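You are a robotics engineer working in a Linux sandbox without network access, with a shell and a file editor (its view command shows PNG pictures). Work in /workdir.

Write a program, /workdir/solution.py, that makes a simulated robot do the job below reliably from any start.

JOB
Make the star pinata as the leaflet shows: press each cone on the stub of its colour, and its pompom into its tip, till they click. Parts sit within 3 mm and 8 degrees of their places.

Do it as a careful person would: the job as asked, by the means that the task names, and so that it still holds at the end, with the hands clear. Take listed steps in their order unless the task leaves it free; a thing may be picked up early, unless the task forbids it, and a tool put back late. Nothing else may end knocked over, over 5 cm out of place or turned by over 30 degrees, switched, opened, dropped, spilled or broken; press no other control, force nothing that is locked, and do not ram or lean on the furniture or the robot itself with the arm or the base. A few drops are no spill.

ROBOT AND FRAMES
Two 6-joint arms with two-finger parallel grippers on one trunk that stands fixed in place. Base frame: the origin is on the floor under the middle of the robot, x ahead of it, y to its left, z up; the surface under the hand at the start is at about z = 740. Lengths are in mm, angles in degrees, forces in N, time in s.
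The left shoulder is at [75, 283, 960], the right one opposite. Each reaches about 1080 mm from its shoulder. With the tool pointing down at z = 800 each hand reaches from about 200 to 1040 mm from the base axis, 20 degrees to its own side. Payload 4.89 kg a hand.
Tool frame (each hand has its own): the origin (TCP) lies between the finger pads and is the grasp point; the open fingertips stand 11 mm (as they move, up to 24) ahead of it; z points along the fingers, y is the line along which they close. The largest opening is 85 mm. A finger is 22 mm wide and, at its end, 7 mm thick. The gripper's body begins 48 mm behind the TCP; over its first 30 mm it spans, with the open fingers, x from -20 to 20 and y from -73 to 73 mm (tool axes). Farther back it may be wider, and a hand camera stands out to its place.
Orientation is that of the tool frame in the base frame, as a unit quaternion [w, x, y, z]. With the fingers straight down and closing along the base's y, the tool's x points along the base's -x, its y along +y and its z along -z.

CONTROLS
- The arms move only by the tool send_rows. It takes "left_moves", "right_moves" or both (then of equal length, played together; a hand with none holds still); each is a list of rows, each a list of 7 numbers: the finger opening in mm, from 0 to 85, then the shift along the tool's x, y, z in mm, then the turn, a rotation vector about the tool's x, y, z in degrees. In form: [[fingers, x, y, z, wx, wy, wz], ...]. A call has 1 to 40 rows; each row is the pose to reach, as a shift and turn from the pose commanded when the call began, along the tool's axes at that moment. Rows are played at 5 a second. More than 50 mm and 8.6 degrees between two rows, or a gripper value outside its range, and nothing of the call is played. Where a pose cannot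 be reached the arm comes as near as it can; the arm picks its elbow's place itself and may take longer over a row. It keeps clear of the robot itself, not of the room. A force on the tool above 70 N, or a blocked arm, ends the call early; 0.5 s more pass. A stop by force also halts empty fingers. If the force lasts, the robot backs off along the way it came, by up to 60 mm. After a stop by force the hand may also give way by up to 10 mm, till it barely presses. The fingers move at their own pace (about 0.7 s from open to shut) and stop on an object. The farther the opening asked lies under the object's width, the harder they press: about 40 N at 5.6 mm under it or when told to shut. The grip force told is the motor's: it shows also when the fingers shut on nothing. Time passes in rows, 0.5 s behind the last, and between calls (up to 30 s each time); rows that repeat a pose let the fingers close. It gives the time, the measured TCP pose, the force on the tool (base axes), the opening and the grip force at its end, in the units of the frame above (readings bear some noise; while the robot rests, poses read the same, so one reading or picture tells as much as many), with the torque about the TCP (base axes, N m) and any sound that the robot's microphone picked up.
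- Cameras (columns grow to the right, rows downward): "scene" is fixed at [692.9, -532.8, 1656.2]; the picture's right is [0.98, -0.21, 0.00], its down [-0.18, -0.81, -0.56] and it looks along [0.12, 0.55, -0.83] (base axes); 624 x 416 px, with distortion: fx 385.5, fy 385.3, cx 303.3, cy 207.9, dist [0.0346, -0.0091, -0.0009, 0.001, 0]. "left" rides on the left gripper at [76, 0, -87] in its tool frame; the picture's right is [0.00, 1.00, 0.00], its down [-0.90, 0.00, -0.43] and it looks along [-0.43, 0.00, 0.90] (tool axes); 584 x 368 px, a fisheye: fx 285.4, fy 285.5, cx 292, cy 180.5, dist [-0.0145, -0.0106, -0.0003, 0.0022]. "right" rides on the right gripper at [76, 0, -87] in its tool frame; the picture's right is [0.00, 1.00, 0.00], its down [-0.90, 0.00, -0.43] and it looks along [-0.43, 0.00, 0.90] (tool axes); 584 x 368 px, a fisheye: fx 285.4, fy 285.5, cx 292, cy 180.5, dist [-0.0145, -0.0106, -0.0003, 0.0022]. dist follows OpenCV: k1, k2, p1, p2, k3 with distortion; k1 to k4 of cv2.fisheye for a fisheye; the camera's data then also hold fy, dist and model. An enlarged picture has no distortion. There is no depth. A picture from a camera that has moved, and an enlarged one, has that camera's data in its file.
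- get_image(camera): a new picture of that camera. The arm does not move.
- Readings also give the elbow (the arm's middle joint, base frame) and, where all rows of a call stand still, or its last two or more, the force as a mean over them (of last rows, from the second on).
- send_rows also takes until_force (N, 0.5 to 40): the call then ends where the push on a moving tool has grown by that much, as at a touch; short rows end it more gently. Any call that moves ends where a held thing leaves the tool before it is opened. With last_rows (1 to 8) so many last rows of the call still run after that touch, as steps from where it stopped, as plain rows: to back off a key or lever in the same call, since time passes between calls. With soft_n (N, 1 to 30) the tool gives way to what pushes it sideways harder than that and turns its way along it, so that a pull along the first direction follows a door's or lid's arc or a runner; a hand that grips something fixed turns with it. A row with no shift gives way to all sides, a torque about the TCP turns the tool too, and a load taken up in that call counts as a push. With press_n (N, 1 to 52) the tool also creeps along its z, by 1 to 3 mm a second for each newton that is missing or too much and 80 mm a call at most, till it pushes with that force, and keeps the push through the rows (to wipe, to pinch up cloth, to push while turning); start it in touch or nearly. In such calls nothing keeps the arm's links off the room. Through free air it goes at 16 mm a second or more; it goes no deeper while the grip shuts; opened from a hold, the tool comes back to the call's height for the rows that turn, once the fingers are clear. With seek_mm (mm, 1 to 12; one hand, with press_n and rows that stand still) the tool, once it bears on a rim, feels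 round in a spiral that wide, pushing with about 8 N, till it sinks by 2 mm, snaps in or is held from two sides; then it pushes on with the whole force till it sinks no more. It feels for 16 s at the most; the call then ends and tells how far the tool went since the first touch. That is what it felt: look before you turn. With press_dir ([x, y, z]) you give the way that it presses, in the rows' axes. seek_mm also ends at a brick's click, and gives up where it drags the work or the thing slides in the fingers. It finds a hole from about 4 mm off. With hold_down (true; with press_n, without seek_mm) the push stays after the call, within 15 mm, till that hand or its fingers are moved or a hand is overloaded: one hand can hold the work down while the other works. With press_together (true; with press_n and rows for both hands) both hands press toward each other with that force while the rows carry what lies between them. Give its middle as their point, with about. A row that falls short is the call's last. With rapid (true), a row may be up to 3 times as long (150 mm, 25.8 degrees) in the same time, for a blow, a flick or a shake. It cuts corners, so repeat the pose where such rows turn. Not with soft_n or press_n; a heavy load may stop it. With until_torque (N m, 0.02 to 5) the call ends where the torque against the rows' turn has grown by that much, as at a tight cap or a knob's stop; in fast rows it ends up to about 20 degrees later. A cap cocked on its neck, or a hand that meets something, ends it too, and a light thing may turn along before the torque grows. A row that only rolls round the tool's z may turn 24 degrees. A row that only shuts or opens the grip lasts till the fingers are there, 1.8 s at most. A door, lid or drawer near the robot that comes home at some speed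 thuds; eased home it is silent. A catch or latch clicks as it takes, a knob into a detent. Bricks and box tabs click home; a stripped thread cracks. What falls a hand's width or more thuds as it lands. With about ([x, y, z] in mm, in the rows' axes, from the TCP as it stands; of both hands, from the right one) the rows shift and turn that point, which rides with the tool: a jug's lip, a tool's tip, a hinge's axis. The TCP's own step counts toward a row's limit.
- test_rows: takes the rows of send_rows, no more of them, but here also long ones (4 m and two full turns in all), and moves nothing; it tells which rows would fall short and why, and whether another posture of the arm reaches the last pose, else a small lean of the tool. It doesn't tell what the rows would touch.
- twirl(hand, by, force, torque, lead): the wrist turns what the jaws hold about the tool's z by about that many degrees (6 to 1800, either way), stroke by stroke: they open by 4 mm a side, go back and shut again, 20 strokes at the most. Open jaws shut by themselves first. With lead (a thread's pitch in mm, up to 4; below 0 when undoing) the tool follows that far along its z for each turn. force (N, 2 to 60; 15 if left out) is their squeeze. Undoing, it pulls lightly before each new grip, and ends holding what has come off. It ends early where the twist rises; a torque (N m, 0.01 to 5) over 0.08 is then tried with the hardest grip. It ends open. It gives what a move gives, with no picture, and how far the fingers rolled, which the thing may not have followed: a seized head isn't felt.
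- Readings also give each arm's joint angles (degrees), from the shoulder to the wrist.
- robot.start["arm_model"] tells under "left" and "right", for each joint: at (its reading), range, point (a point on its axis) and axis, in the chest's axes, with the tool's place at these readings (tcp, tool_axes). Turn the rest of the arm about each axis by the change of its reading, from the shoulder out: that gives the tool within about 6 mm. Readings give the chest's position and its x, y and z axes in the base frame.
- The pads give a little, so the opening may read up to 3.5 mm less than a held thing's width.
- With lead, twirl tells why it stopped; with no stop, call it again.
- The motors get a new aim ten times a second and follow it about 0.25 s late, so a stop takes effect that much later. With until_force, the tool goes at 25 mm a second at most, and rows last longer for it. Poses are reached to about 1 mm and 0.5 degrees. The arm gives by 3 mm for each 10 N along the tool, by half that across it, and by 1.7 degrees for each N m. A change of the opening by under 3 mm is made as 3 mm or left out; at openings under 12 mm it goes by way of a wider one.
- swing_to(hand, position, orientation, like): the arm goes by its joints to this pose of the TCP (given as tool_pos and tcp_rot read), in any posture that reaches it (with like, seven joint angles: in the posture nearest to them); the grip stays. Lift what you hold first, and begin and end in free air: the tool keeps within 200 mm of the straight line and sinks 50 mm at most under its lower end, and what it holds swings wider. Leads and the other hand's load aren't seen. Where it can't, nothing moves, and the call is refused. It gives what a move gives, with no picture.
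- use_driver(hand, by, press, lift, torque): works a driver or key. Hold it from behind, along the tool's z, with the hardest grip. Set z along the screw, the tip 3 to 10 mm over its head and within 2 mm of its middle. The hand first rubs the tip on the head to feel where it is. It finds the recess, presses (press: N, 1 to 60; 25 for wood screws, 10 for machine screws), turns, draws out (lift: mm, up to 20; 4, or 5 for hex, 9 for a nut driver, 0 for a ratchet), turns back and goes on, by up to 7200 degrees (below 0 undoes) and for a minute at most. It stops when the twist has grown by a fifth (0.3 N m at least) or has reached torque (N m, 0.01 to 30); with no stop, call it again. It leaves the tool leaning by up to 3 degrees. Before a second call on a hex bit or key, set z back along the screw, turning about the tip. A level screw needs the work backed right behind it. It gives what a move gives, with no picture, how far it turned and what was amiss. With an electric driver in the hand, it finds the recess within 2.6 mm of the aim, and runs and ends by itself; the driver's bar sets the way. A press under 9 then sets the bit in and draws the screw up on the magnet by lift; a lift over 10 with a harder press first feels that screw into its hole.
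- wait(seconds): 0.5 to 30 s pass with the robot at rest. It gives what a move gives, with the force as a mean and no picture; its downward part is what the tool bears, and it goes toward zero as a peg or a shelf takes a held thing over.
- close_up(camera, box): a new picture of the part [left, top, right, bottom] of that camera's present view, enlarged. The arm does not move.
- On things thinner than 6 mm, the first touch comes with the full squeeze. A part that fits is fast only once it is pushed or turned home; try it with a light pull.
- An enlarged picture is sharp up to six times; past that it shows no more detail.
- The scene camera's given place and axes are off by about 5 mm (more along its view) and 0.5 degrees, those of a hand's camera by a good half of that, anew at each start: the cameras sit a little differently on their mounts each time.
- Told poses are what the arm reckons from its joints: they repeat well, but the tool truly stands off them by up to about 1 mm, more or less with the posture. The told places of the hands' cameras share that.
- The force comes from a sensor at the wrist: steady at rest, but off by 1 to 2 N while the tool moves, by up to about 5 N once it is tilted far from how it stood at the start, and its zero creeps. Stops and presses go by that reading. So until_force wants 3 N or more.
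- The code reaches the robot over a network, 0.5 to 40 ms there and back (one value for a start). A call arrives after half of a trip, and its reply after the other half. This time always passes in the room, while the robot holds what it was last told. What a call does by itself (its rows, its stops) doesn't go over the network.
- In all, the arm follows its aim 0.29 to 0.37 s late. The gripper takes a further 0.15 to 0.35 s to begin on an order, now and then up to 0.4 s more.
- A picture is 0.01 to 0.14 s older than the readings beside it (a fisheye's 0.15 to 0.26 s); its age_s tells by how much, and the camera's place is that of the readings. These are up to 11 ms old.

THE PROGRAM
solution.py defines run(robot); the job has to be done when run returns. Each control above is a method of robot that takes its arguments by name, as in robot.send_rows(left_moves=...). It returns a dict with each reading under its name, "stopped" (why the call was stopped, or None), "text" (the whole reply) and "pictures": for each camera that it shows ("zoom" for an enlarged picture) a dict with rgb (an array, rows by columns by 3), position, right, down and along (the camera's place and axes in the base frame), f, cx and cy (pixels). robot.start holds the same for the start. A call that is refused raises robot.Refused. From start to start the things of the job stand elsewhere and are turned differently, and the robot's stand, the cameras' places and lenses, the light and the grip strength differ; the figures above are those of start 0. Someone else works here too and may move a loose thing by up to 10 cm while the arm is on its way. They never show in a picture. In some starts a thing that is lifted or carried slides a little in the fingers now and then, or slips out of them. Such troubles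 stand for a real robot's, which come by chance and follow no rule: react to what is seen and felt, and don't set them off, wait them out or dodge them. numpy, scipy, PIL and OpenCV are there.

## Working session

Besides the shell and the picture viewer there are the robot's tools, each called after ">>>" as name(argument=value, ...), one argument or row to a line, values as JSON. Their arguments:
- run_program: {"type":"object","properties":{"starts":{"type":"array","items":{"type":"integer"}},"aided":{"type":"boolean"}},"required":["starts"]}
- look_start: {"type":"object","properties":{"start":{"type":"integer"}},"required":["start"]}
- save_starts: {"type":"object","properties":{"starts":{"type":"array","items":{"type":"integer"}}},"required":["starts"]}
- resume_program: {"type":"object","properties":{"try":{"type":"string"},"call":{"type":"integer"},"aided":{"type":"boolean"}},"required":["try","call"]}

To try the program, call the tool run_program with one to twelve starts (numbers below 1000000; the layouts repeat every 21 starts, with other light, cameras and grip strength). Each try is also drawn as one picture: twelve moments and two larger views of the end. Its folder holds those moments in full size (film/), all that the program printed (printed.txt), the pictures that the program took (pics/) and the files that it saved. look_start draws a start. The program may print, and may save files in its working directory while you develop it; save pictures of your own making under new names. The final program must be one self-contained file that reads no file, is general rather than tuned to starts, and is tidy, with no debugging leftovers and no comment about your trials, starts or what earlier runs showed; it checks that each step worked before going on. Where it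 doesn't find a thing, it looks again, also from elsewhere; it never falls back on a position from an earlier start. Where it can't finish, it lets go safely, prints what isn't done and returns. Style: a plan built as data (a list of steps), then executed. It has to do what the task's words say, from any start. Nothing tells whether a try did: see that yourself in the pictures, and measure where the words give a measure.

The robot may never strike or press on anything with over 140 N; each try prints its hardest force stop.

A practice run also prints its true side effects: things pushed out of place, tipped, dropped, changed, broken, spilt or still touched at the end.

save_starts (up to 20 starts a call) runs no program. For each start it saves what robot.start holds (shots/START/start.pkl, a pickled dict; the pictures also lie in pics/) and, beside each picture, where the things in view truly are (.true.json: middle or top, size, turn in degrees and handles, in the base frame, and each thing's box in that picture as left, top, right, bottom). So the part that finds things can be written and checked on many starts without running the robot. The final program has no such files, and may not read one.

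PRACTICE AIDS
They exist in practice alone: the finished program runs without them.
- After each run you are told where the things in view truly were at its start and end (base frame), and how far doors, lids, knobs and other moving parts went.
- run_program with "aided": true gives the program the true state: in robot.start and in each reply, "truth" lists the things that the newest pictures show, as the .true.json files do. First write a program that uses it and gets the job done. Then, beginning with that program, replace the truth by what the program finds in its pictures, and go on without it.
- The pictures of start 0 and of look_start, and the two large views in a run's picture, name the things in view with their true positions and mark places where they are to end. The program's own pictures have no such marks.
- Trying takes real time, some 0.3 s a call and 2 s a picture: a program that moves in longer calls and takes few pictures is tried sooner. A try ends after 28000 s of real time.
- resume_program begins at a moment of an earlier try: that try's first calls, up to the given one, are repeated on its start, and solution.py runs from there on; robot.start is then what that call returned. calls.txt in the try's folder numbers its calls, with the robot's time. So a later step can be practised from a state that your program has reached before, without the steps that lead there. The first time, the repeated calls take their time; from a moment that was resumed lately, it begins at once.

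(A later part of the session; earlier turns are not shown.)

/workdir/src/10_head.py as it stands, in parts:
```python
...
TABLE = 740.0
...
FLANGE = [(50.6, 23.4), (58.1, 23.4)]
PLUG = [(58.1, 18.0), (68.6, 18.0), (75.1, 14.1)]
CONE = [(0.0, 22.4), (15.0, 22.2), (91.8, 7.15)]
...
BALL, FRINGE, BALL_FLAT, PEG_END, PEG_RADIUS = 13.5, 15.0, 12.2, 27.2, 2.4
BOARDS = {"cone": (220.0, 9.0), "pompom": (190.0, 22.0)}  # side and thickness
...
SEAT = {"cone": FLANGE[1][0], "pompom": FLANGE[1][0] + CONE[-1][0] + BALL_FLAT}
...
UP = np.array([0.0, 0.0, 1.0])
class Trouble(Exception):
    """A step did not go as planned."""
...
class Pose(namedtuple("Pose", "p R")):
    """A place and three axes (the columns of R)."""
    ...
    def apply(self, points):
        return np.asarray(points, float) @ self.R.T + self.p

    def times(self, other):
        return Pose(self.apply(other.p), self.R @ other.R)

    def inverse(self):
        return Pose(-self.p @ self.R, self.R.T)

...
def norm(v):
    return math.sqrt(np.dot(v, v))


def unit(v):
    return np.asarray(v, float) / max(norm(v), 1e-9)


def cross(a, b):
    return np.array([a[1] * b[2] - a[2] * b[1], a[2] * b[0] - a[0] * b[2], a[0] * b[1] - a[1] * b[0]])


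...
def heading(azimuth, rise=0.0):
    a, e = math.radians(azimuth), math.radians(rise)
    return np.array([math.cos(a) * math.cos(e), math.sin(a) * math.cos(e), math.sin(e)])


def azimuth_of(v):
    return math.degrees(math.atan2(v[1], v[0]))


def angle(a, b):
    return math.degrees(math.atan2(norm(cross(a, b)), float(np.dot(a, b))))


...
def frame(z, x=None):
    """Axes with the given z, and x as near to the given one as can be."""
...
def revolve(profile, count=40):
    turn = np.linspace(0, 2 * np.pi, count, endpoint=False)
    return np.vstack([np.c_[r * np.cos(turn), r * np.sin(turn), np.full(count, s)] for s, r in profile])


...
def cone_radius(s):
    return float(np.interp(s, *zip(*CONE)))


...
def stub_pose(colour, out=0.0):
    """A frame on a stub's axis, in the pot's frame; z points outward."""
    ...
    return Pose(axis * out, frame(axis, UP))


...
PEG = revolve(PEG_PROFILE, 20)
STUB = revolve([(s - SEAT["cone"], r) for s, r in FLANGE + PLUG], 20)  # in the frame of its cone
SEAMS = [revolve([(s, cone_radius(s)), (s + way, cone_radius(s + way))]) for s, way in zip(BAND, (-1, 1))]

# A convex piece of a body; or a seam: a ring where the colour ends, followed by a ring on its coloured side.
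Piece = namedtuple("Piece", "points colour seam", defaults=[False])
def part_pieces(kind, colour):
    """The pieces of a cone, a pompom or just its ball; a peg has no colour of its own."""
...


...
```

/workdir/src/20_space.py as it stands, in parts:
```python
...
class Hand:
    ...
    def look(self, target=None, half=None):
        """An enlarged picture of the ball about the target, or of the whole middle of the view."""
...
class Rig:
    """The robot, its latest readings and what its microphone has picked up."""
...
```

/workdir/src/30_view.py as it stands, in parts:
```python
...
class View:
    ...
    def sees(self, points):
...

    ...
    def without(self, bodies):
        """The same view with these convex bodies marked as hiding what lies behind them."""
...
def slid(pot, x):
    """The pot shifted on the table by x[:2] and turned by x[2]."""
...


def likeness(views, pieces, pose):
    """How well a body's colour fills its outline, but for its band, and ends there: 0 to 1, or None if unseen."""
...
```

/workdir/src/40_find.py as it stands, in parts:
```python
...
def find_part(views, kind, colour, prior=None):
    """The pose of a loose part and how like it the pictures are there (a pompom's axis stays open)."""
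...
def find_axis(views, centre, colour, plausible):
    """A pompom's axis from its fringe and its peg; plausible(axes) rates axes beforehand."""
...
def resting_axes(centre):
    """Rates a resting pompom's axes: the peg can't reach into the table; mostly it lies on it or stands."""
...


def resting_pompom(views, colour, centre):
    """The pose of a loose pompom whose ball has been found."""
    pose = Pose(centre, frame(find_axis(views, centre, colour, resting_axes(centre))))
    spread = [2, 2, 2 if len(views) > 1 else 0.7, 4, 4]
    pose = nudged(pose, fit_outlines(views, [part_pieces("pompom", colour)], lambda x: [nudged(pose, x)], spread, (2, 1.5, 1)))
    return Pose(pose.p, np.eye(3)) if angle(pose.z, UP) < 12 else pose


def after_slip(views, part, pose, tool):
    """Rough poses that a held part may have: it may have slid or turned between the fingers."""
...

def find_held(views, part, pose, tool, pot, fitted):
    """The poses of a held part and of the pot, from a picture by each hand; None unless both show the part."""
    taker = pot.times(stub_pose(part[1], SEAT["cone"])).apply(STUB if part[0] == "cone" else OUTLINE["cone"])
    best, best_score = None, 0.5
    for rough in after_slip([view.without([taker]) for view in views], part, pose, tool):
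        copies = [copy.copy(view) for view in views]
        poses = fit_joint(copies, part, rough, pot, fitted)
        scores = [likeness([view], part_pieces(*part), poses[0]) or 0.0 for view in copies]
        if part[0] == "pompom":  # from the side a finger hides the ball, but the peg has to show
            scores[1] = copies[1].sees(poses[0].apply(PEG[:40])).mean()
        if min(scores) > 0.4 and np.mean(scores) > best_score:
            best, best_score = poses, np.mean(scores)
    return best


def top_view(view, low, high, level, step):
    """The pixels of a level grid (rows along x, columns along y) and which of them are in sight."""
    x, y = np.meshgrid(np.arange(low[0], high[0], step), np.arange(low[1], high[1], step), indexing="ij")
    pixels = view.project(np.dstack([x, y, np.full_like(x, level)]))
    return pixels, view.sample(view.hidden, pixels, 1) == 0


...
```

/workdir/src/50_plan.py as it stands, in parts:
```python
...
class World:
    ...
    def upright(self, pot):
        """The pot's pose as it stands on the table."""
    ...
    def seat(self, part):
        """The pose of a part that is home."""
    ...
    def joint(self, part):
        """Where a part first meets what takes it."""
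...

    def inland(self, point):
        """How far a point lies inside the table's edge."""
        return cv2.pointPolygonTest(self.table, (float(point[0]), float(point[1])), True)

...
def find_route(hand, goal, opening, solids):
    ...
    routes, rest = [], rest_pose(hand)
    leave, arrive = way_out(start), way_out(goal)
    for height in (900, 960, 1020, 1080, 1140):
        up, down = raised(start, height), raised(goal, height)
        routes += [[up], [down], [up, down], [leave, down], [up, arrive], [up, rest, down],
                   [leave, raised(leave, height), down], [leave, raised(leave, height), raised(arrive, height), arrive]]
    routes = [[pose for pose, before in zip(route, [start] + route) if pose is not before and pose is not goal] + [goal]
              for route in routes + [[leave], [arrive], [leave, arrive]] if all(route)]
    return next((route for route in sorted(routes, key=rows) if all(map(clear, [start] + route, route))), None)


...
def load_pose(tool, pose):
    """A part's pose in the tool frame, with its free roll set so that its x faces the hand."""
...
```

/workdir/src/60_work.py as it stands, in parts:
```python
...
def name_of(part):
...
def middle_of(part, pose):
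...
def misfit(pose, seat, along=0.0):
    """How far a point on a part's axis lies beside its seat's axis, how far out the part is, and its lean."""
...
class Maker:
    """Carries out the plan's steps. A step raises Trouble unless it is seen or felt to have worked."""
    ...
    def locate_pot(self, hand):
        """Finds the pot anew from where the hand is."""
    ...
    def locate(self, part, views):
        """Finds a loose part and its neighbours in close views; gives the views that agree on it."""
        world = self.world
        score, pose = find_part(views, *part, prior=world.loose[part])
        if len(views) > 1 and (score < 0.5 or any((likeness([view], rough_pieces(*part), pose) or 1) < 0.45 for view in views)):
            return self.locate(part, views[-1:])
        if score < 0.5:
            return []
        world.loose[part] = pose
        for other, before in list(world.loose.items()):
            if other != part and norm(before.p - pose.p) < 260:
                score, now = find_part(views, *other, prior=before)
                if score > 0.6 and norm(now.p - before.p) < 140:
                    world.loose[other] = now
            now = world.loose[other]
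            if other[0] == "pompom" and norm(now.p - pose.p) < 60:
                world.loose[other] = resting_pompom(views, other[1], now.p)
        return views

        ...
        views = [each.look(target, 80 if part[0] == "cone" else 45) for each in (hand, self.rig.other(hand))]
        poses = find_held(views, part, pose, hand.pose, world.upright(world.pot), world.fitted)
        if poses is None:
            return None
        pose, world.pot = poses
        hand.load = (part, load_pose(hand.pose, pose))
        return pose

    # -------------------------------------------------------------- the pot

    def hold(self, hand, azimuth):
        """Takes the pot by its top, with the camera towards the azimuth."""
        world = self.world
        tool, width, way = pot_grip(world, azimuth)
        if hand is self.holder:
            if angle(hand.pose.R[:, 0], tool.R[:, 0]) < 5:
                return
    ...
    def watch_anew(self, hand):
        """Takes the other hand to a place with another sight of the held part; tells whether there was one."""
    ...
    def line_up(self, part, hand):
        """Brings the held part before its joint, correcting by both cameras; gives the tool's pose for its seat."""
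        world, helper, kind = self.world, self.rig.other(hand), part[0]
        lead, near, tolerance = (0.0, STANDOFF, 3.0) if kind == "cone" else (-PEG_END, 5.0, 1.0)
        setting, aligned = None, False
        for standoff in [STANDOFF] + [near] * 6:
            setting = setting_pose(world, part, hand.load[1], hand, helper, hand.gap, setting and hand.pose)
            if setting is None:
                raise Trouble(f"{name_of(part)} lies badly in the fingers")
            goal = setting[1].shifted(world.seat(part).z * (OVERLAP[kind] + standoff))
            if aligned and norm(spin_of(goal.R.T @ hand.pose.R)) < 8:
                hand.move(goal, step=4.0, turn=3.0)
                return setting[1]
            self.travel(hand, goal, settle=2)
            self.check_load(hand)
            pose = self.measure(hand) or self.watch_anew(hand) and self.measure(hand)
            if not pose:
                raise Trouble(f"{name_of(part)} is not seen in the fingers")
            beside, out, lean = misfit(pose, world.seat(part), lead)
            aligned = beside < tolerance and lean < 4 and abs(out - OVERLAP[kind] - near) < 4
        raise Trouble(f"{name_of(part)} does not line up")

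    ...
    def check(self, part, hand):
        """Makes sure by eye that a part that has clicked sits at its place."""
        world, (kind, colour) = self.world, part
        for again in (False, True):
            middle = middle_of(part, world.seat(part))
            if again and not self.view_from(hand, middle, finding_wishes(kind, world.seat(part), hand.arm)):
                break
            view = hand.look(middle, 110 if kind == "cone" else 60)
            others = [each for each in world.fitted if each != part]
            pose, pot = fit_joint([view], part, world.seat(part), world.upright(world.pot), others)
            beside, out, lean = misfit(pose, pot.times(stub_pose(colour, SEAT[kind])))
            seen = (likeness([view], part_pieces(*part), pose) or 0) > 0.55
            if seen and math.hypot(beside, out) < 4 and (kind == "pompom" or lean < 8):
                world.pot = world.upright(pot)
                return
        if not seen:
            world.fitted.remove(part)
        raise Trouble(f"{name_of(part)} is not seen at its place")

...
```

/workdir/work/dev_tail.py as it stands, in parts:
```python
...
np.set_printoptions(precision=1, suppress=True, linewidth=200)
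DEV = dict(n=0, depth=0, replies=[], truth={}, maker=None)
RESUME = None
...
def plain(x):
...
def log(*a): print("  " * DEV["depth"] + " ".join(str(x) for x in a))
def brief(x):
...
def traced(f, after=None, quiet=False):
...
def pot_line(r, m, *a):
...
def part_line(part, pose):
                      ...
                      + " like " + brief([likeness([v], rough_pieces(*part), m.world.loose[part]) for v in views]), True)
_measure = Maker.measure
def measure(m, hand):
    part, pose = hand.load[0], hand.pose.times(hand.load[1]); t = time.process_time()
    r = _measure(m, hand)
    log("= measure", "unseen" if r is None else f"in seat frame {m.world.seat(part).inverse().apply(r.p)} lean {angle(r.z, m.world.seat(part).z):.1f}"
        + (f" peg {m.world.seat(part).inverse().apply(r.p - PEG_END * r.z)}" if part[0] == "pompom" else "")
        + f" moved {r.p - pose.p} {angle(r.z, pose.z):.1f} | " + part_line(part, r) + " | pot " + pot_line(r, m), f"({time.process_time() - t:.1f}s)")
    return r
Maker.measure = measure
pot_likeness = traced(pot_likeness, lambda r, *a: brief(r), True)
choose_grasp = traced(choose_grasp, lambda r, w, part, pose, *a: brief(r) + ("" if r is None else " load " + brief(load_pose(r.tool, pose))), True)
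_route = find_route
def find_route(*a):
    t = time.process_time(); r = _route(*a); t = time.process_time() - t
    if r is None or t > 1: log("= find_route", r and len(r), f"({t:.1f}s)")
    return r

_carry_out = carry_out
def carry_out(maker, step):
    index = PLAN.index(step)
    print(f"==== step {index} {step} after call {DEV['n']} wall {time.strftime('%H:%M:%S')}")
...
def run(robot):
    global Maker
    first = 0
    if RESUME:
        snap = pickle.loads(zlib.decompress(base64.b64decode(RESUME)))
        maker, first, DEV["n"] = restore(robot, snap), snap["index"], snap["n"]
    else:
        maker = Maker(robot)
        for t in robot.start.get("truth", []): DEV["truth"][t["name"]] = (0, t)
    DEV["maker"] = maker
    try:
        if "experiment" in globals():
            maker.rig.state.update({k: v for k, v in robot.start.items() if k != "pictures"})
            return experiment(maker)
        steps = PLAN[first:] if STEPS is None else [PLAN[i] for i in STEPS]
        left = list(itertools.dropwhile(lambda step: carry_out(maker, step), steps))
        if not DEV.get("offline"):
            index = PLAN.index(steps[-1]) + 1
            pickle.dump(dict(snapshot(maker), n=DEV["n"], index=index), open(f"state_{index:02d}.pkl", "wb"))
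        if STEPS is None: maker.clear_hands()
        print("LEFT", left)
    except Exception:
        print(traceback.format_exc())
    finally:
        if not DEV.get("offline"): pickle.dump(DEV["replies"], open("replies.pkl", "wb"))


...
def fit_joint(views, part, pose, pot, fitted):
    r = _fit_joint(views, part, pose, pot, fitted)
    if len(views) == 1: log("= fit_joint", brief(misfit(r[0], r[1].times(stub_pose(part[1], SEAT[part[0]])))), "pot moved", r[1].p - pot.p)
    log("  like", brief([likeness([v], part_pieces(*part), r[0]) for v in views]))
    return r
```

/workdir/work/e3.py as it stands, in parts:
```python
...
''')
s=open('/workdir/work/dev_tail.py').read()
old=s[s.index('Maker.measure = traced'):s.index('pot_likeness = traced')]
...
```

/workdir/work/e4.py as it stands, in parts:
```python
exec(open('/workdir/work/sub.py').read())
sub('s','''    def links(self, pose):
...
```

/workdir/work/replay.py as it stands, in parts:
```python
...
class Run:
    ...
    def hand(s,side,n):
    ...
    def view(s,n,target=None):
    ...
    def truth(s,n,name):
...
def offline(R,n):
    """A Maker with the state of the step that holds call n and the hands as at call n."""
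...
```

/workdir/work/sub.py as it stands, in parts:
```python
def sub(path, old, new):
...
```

```bash
cd /workdir && cat > work/e5.py <<'EOF'
exec(open('/workdir/work/sub.py').read())
sub('h','''STUB = revolve([(s - SEAT["cone"], r) for s, r in FLANGE + PLUG], 20)  # in the frame of its cone
''','''STUB = revolve([(s - SEAT["cone"], r) for s, r in FLANGE + PLUG], 20)  # in the frame of its cone
TAKER = {"cone": STUB, "pompom": revolve([(65.0, cone_radius(65.0)), CONE[-1]], 20)}  # what takes a part, likewise
''')
s=open('/workdir/src/40_find.py').read()
old=s[s.index('def find_held('):s.index('def top_view(')]
sub('f',old,'''def find_held(views, part, pose, tool, pot, fitted):
    """The poses of a part that is held before its joint and of the pot; None unless both hands' pictures show them."""
    kind, colour = part
    taker = stub_pose(colour, SEAT["cone"]).apply(TAKER[kind])
    best, best_score = None, 0.5
    for rough in after_slip([view.without([pot.apply(taker)]) for view in views], part, pose, tool):
        own, other = copies = [copy.copy(view) for view in views]
        poses = fit_joint(copies, part, rough, pot, fitted)
        scores = [likeness([view], part_pieces(*part), poses[0]) or 0.0 for view in copies]
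        if kind == "pompom":  # from the side a finger hides the ball, but the peg has to show
            scores[1] = other.sees(poses[0].apply(PEG[:40])).mean()
        scores.append(max(likeness([view], [Piece(taker, colour)], poses[1]) or 0.0 for view in (own, other)))
        if min(scores) > 0.45 and np.mean(scores) > best_score:
            best, best_score = poses, np.mean(scores)
    return best


''')
sub('f','''def resting_pompom(views, colour, centre):
    """The pose of a loose pompom whose ball has been found."""
    pose = Pose(centre, frame(find_axis(views, centre, colour, resting_axes(centre))))
    spread = [2, 2, 2 if len(views) > 1 else 0.7, 4, 4]
''','''def resting_pompom(views, colour, centre, ground):
    """The pose of a loose pompom whose ball has been found above the given level."""
    sight = unit(sum(unit(view.camera.p - centre) for view in views))
    grounded = abs(centre[2] - BALL - ground) < 8
    centre = centre + grounded * sight * (ground + BALL - centre[2]) / sight[2]
    pose = Pose(centre, frame(find_axis(views, centre, colour, resting_axes(centre))))
    spread = [2, 2, 0.2 if grounded else 2, 4, 4]
''')
sub('p','''    def inland(self, point):''','''    def ground(self, point):
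        """The level of what lies under a point."""
        return max([TABLE] + [pose.p[2] for kind, pose in self.boards.items()
                              if np.abs(pose.inverse().apply(point)[:2]).max() < BOARDS[kind][0] / 2])

    def inland(self, point):''')
sub('w','''resting_pompom(views, other[1], now.p)''','''resting_pompom(views, other[1], now.p, world.ground(now.p))''')
s=open('/workdir/src/60_work.py').read()
old=s[s.index('    def measure('):s.index('    # -------------------------------------------------------------- the pot')]
sub('w',old,'''    def joint_views(self, hand):
        """A picture by this hand and one by the other of the held part at its joint."""
        part, load = hand.load
        target = (self.world.joint(part) + middle_of(part, hand.pose.times(load))) / 2
        return [each.look(target, 80 if part[0] == "cone" else 45) for each in (hand, self.rig.other(hand))]

    def measure(self, hand):
        """Finds the held part and the pot anew; tells whether both were seen."""
        world, (part, load) = self.world, hand.load
        poses = find_held(self.joint_views(hand), part, hand.pose.times(load), hand.pose, world.upright(world.pot), world.fitted)
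        if poses:
            hand.load, world.pot = (part, load_pose(hand.pose, poses[0])), poses[1]
        return bool(poses)

    def way_left(self, hand):
        """How far the held part, which has been slid on, still is from its seat."""
        world, (part, load) = self.world, hand.load
        views = self.joint_views(hand)
        pose, world.pot = fit_joint(views, part, hand.pose.times(load), world.upright(world.pot), world.fitted)
        beside, out, _ = misfit(pose, world.seat(part))
        return out if beside < 4 and (likeness(views, part_pieces(*part), pose) or 0) > 0.45 else math.inf

''')
sub('w','''            pose = self.measure(hand) or self.watch_anew(hand) and self.measure(hand)
            if not pose:
                raise Trouble(f"{name_of(part)} is not seen in the fingers")
            beside, out, lean = misfit(pose, world.seat(part), lead)
''','''            if not self.measure(hand):
                self.locate_pot(helper)
                if not (self.watch_anew(hand) and self.measure(hand)):
                    raise Trouble(f"{name_of(part)} is not seen before its joint")
            beside, out, lean = misfit(hand.pose.times(hand.load[1]), world.seat(part), lead)
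''')
sub('w','''            pose = self.measure(hand)
            out = misfit(pose, world.seat(part))[1] if pose else math.inf
''','''            out = self.way_left(hand)
''')
sub('w','''            beside, out, lean = misfit(pose, pot.times(stub_pose(colour, SEAT[kind])))
            seen = (likeness([view], part_pieces(*part), pose) or 0) > 0.55
            if seen and math.hypot(beside, out) < 4 and (kind == "pompom" or lean < 8):
''','''            seat = pot.times(stub_pose(colour, SEAT[kind]))
            aside = norm(cross(pose.p - seat.p, unit(view.camera.p - seat.p)))  # one picture tells little of depth
            seen = (likeness([view], part_pieces(*part), pose) or 0) > 0.55
            if seen and aside < 3 and (kind == "pompom" or angle(pose.z, seat.z) < 8):
''')
sub('p','''    return next((route for route in sorted(routes, key=rows) if all(map(clear, [start] + route, route))), None)
''','''    if hand.load:  # what is carried stays over the table
        routes = [route for route in routes if min(pose.p[0] for pose in route) > min(start.p[0], goal.p[0]) - 50]
    return next((route for route in sorted(routes, key=rows) if all(map(clear, [start] + route, route))), None)
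''')
s=open('/workdir/work/dev_tail.py').read()
old=s[s.index('_measure = Maker.measure'):s.index('pot_likeness = traced')]
new='''_measure = Maker.measure
def measure(m, hand):
    part, pose = hand.load[0], hand.pose.times(hand.load[1]); t = time.process_time()
    DEV["notes"].append(("measure", DEV["n"] + 1, plain(dict(load=hand.load, pot=m.world.pot, fitted=list(m.world.fitted)))))
    ok = _measure(m, hand); r = hand.pose.times(hand.load[1])
    log("= measure", "unseen" if not ok else f"seat {m.world.seat(part).inverse().apply(r.p)} lean {angle(r.z, m.world.seat(part).z):.1f}"
        + (f" peg {m.world.seat(part).inverse().apply(r.p - PEG_END * r.z)}" if part[0] == "pompom" else "")
        + f" moved {r.p - pose.p} {angle(r.z, pose.z):.1f} | " + part_line(part, r) + " | pot " + pot_line(r, m), f"({time.process_time() - t:.1f}s)")
    return ok
Maker.measure = measure
Maker.way_left = traced(Maker.way_left, lambda r, m, hand: f"{r:.1f} pot " + pot_line(r, m), True)
_call2 = Rig.call
def call2(self, name, **a):
    m = DEV["maker"]
    if m and name == "send_rows":
        DEV["notes"].append(("world", DEV["n"] + 1, plain(dict(pot=m.world.pot, fitted=list(m.world.fitted), loose=dict(m.world.loose),
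                             loads={h.side: h.load for h in m.hands}))))
    return _call2(self, name, **a)
Rig.call = call2
'''
s=s.replace(old,new).replace('replies=[], truth={}','replies=[], notes=[], truth={}').replace('''pickle.dump(DEV["replies"], open("replies.pkl", "wb"))''','''pickle.dump(DEV["replies"], open("replies.pkl", "wb")); pickle.dump(DEV["notes"], open("notes.pkl", "wb"))''')
s=s.replace('''    log("  like", brief([likeness([v], part_pieces(*part), r[0]) for v in views]))''','''    log("  like", brief([likeness([v], part_pieces(*part), r[0]) for v in views]), "taker",
        brief([likeness([v], [Piece(stub_pose(part[1], SEAT["cone"]).apply(TAKER[part[0]]), part[1])], r[1]) for v in views]))''')
open('/workdir/work/dev_tail.py','w').write(s)
EOF
python work/e5.py; ./build.sh; cat > work/t20.py <<'EOF'
exec(open('/workdir/work/replay.py').read())
for name,part,pairs in (('030_start7',('pompom','orange'),[101,104]),('030_start1',('pompom','orange'),[91,94]),('030_start4',('pompom','orange'),[86,89]),('030_start7',('cone','orange'),[60]),('029_start0',('cone','yellow'),[257])):
    R=Run(name)
    for n in pairs:
        m=offline(R,n); W=m.world; side=R.rep[n][1]['camera']; tool=R.hand(side,n)[0]
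        t=R.truth(n+1,part[1]+' '+part[0]); ax=heading(azimuth_of(W.seat(part).z),90-t['tilt']); pose=Pose(np.array(t['centre'])-ax*(45.9 if part[0]=='cone' else -7),frame(ax))
        views=[R.view(n),R.view(n+1)]
        r=find_held(views,part,pose,tool,W.pot,W.fitted)
        taker=stub_pose(part[1],SEAT['cone']).apply(TAKER[part[0]])
        print(name,n,r is not None,[likeness([v],[Piece(taker,part[1])],r[1]) for v in views], find_held(views,part,pose,tool,slid(W.pot,[25,10,5]),W.fitted) is not None)
R=Run('030_start7'); m=offline(R,93); W=m.world
vs=[R.view(93),R.view(95)]
for k in (1,2):
    s,p=find_part(vs[:k],'pompom','orange',prior=W.loose['pompom','orange']); q=resting_pompom(vs[:k],'orange',p.p,W.ground(p.p)); print(p.p,q.p-7*q.z,azimuth_of(q.z),angle(q.z,UP))
EOF
python work/t20.py
```

```text
2011 solution.py
030_start7 101 True [0.9154467680608365, 0.9345821808733551] False
030_start7 104 True [0.8785912041029365, 0.8104214831940245] False
030_start1 91 True [0.7754665716449156, 0.9371536075659734] False
030_start1 94 True [0.7936173659484853, 0.8779160795365586] False
030_start4 86 True [0.7846599530969789, 0.8821967909391222] False
030_start4 89 True [0.7771891993249578, 0.8981718104973462] False
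030_start7 60 True [0.8762325739544373, 0.9289343683839096] True
029_start0 257 True [0.6608670575795443, 0.8466088074574092] True
[ 883.86 -289.75  749.39] [ 874.9  -290.37  750.46] 2.1314898966455886 64.91786295278041
[ 884.95 -290.    747.28] [ 874.85 -290.36  750.83] 2.2203648456863583 69.22693681477426
```

```bash
cd /workdir; ls; wc -l src/*.py; cat build.sh
```

```text
build.sh
pics
runs
shots
solution.py
src
start0
work
   219 src/10_head.py
   343 src/20_space.py
   218 src/30_view.py
   325 src/40_find.py
   348 src/50_plan.py
   558 src/60_work.py
  2011 total
#!/bin/bash
# build.sh            -> final solution.py
# build.sh dev [state.pkl|-] [steps python list] [attempts] -> with logging / resume
cd /workdir; cat src/*.py > solution.py
if [ "$1" = dev ]; then
  cat work/dev_tail.py >> solution.py
  if [ -n "$2" ] && [ "$2" != - ]; then python -c "
import sys,base64,zlib,pickle
b=open('$2','rb').read(); print('RESUME = %r'%base64.b64encode(zlib.compress(b))); print('resume at call',pickle.loads(b)['n'],file=sys.stderr)" >> solution.py; fi
  [ -n "$3" ] && [ "$3" != - ] && echo "STEPS = $3" >> solution.py
  [ -n "$4" ] && echo "ATTEMPTS = $4" >> solution.py
fi
python -m pyflakes solution.py 2>/dev/null; python -c "compile(open('/workdir/solution.py').read(),'s','exec')"; wc -l solution.py
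```

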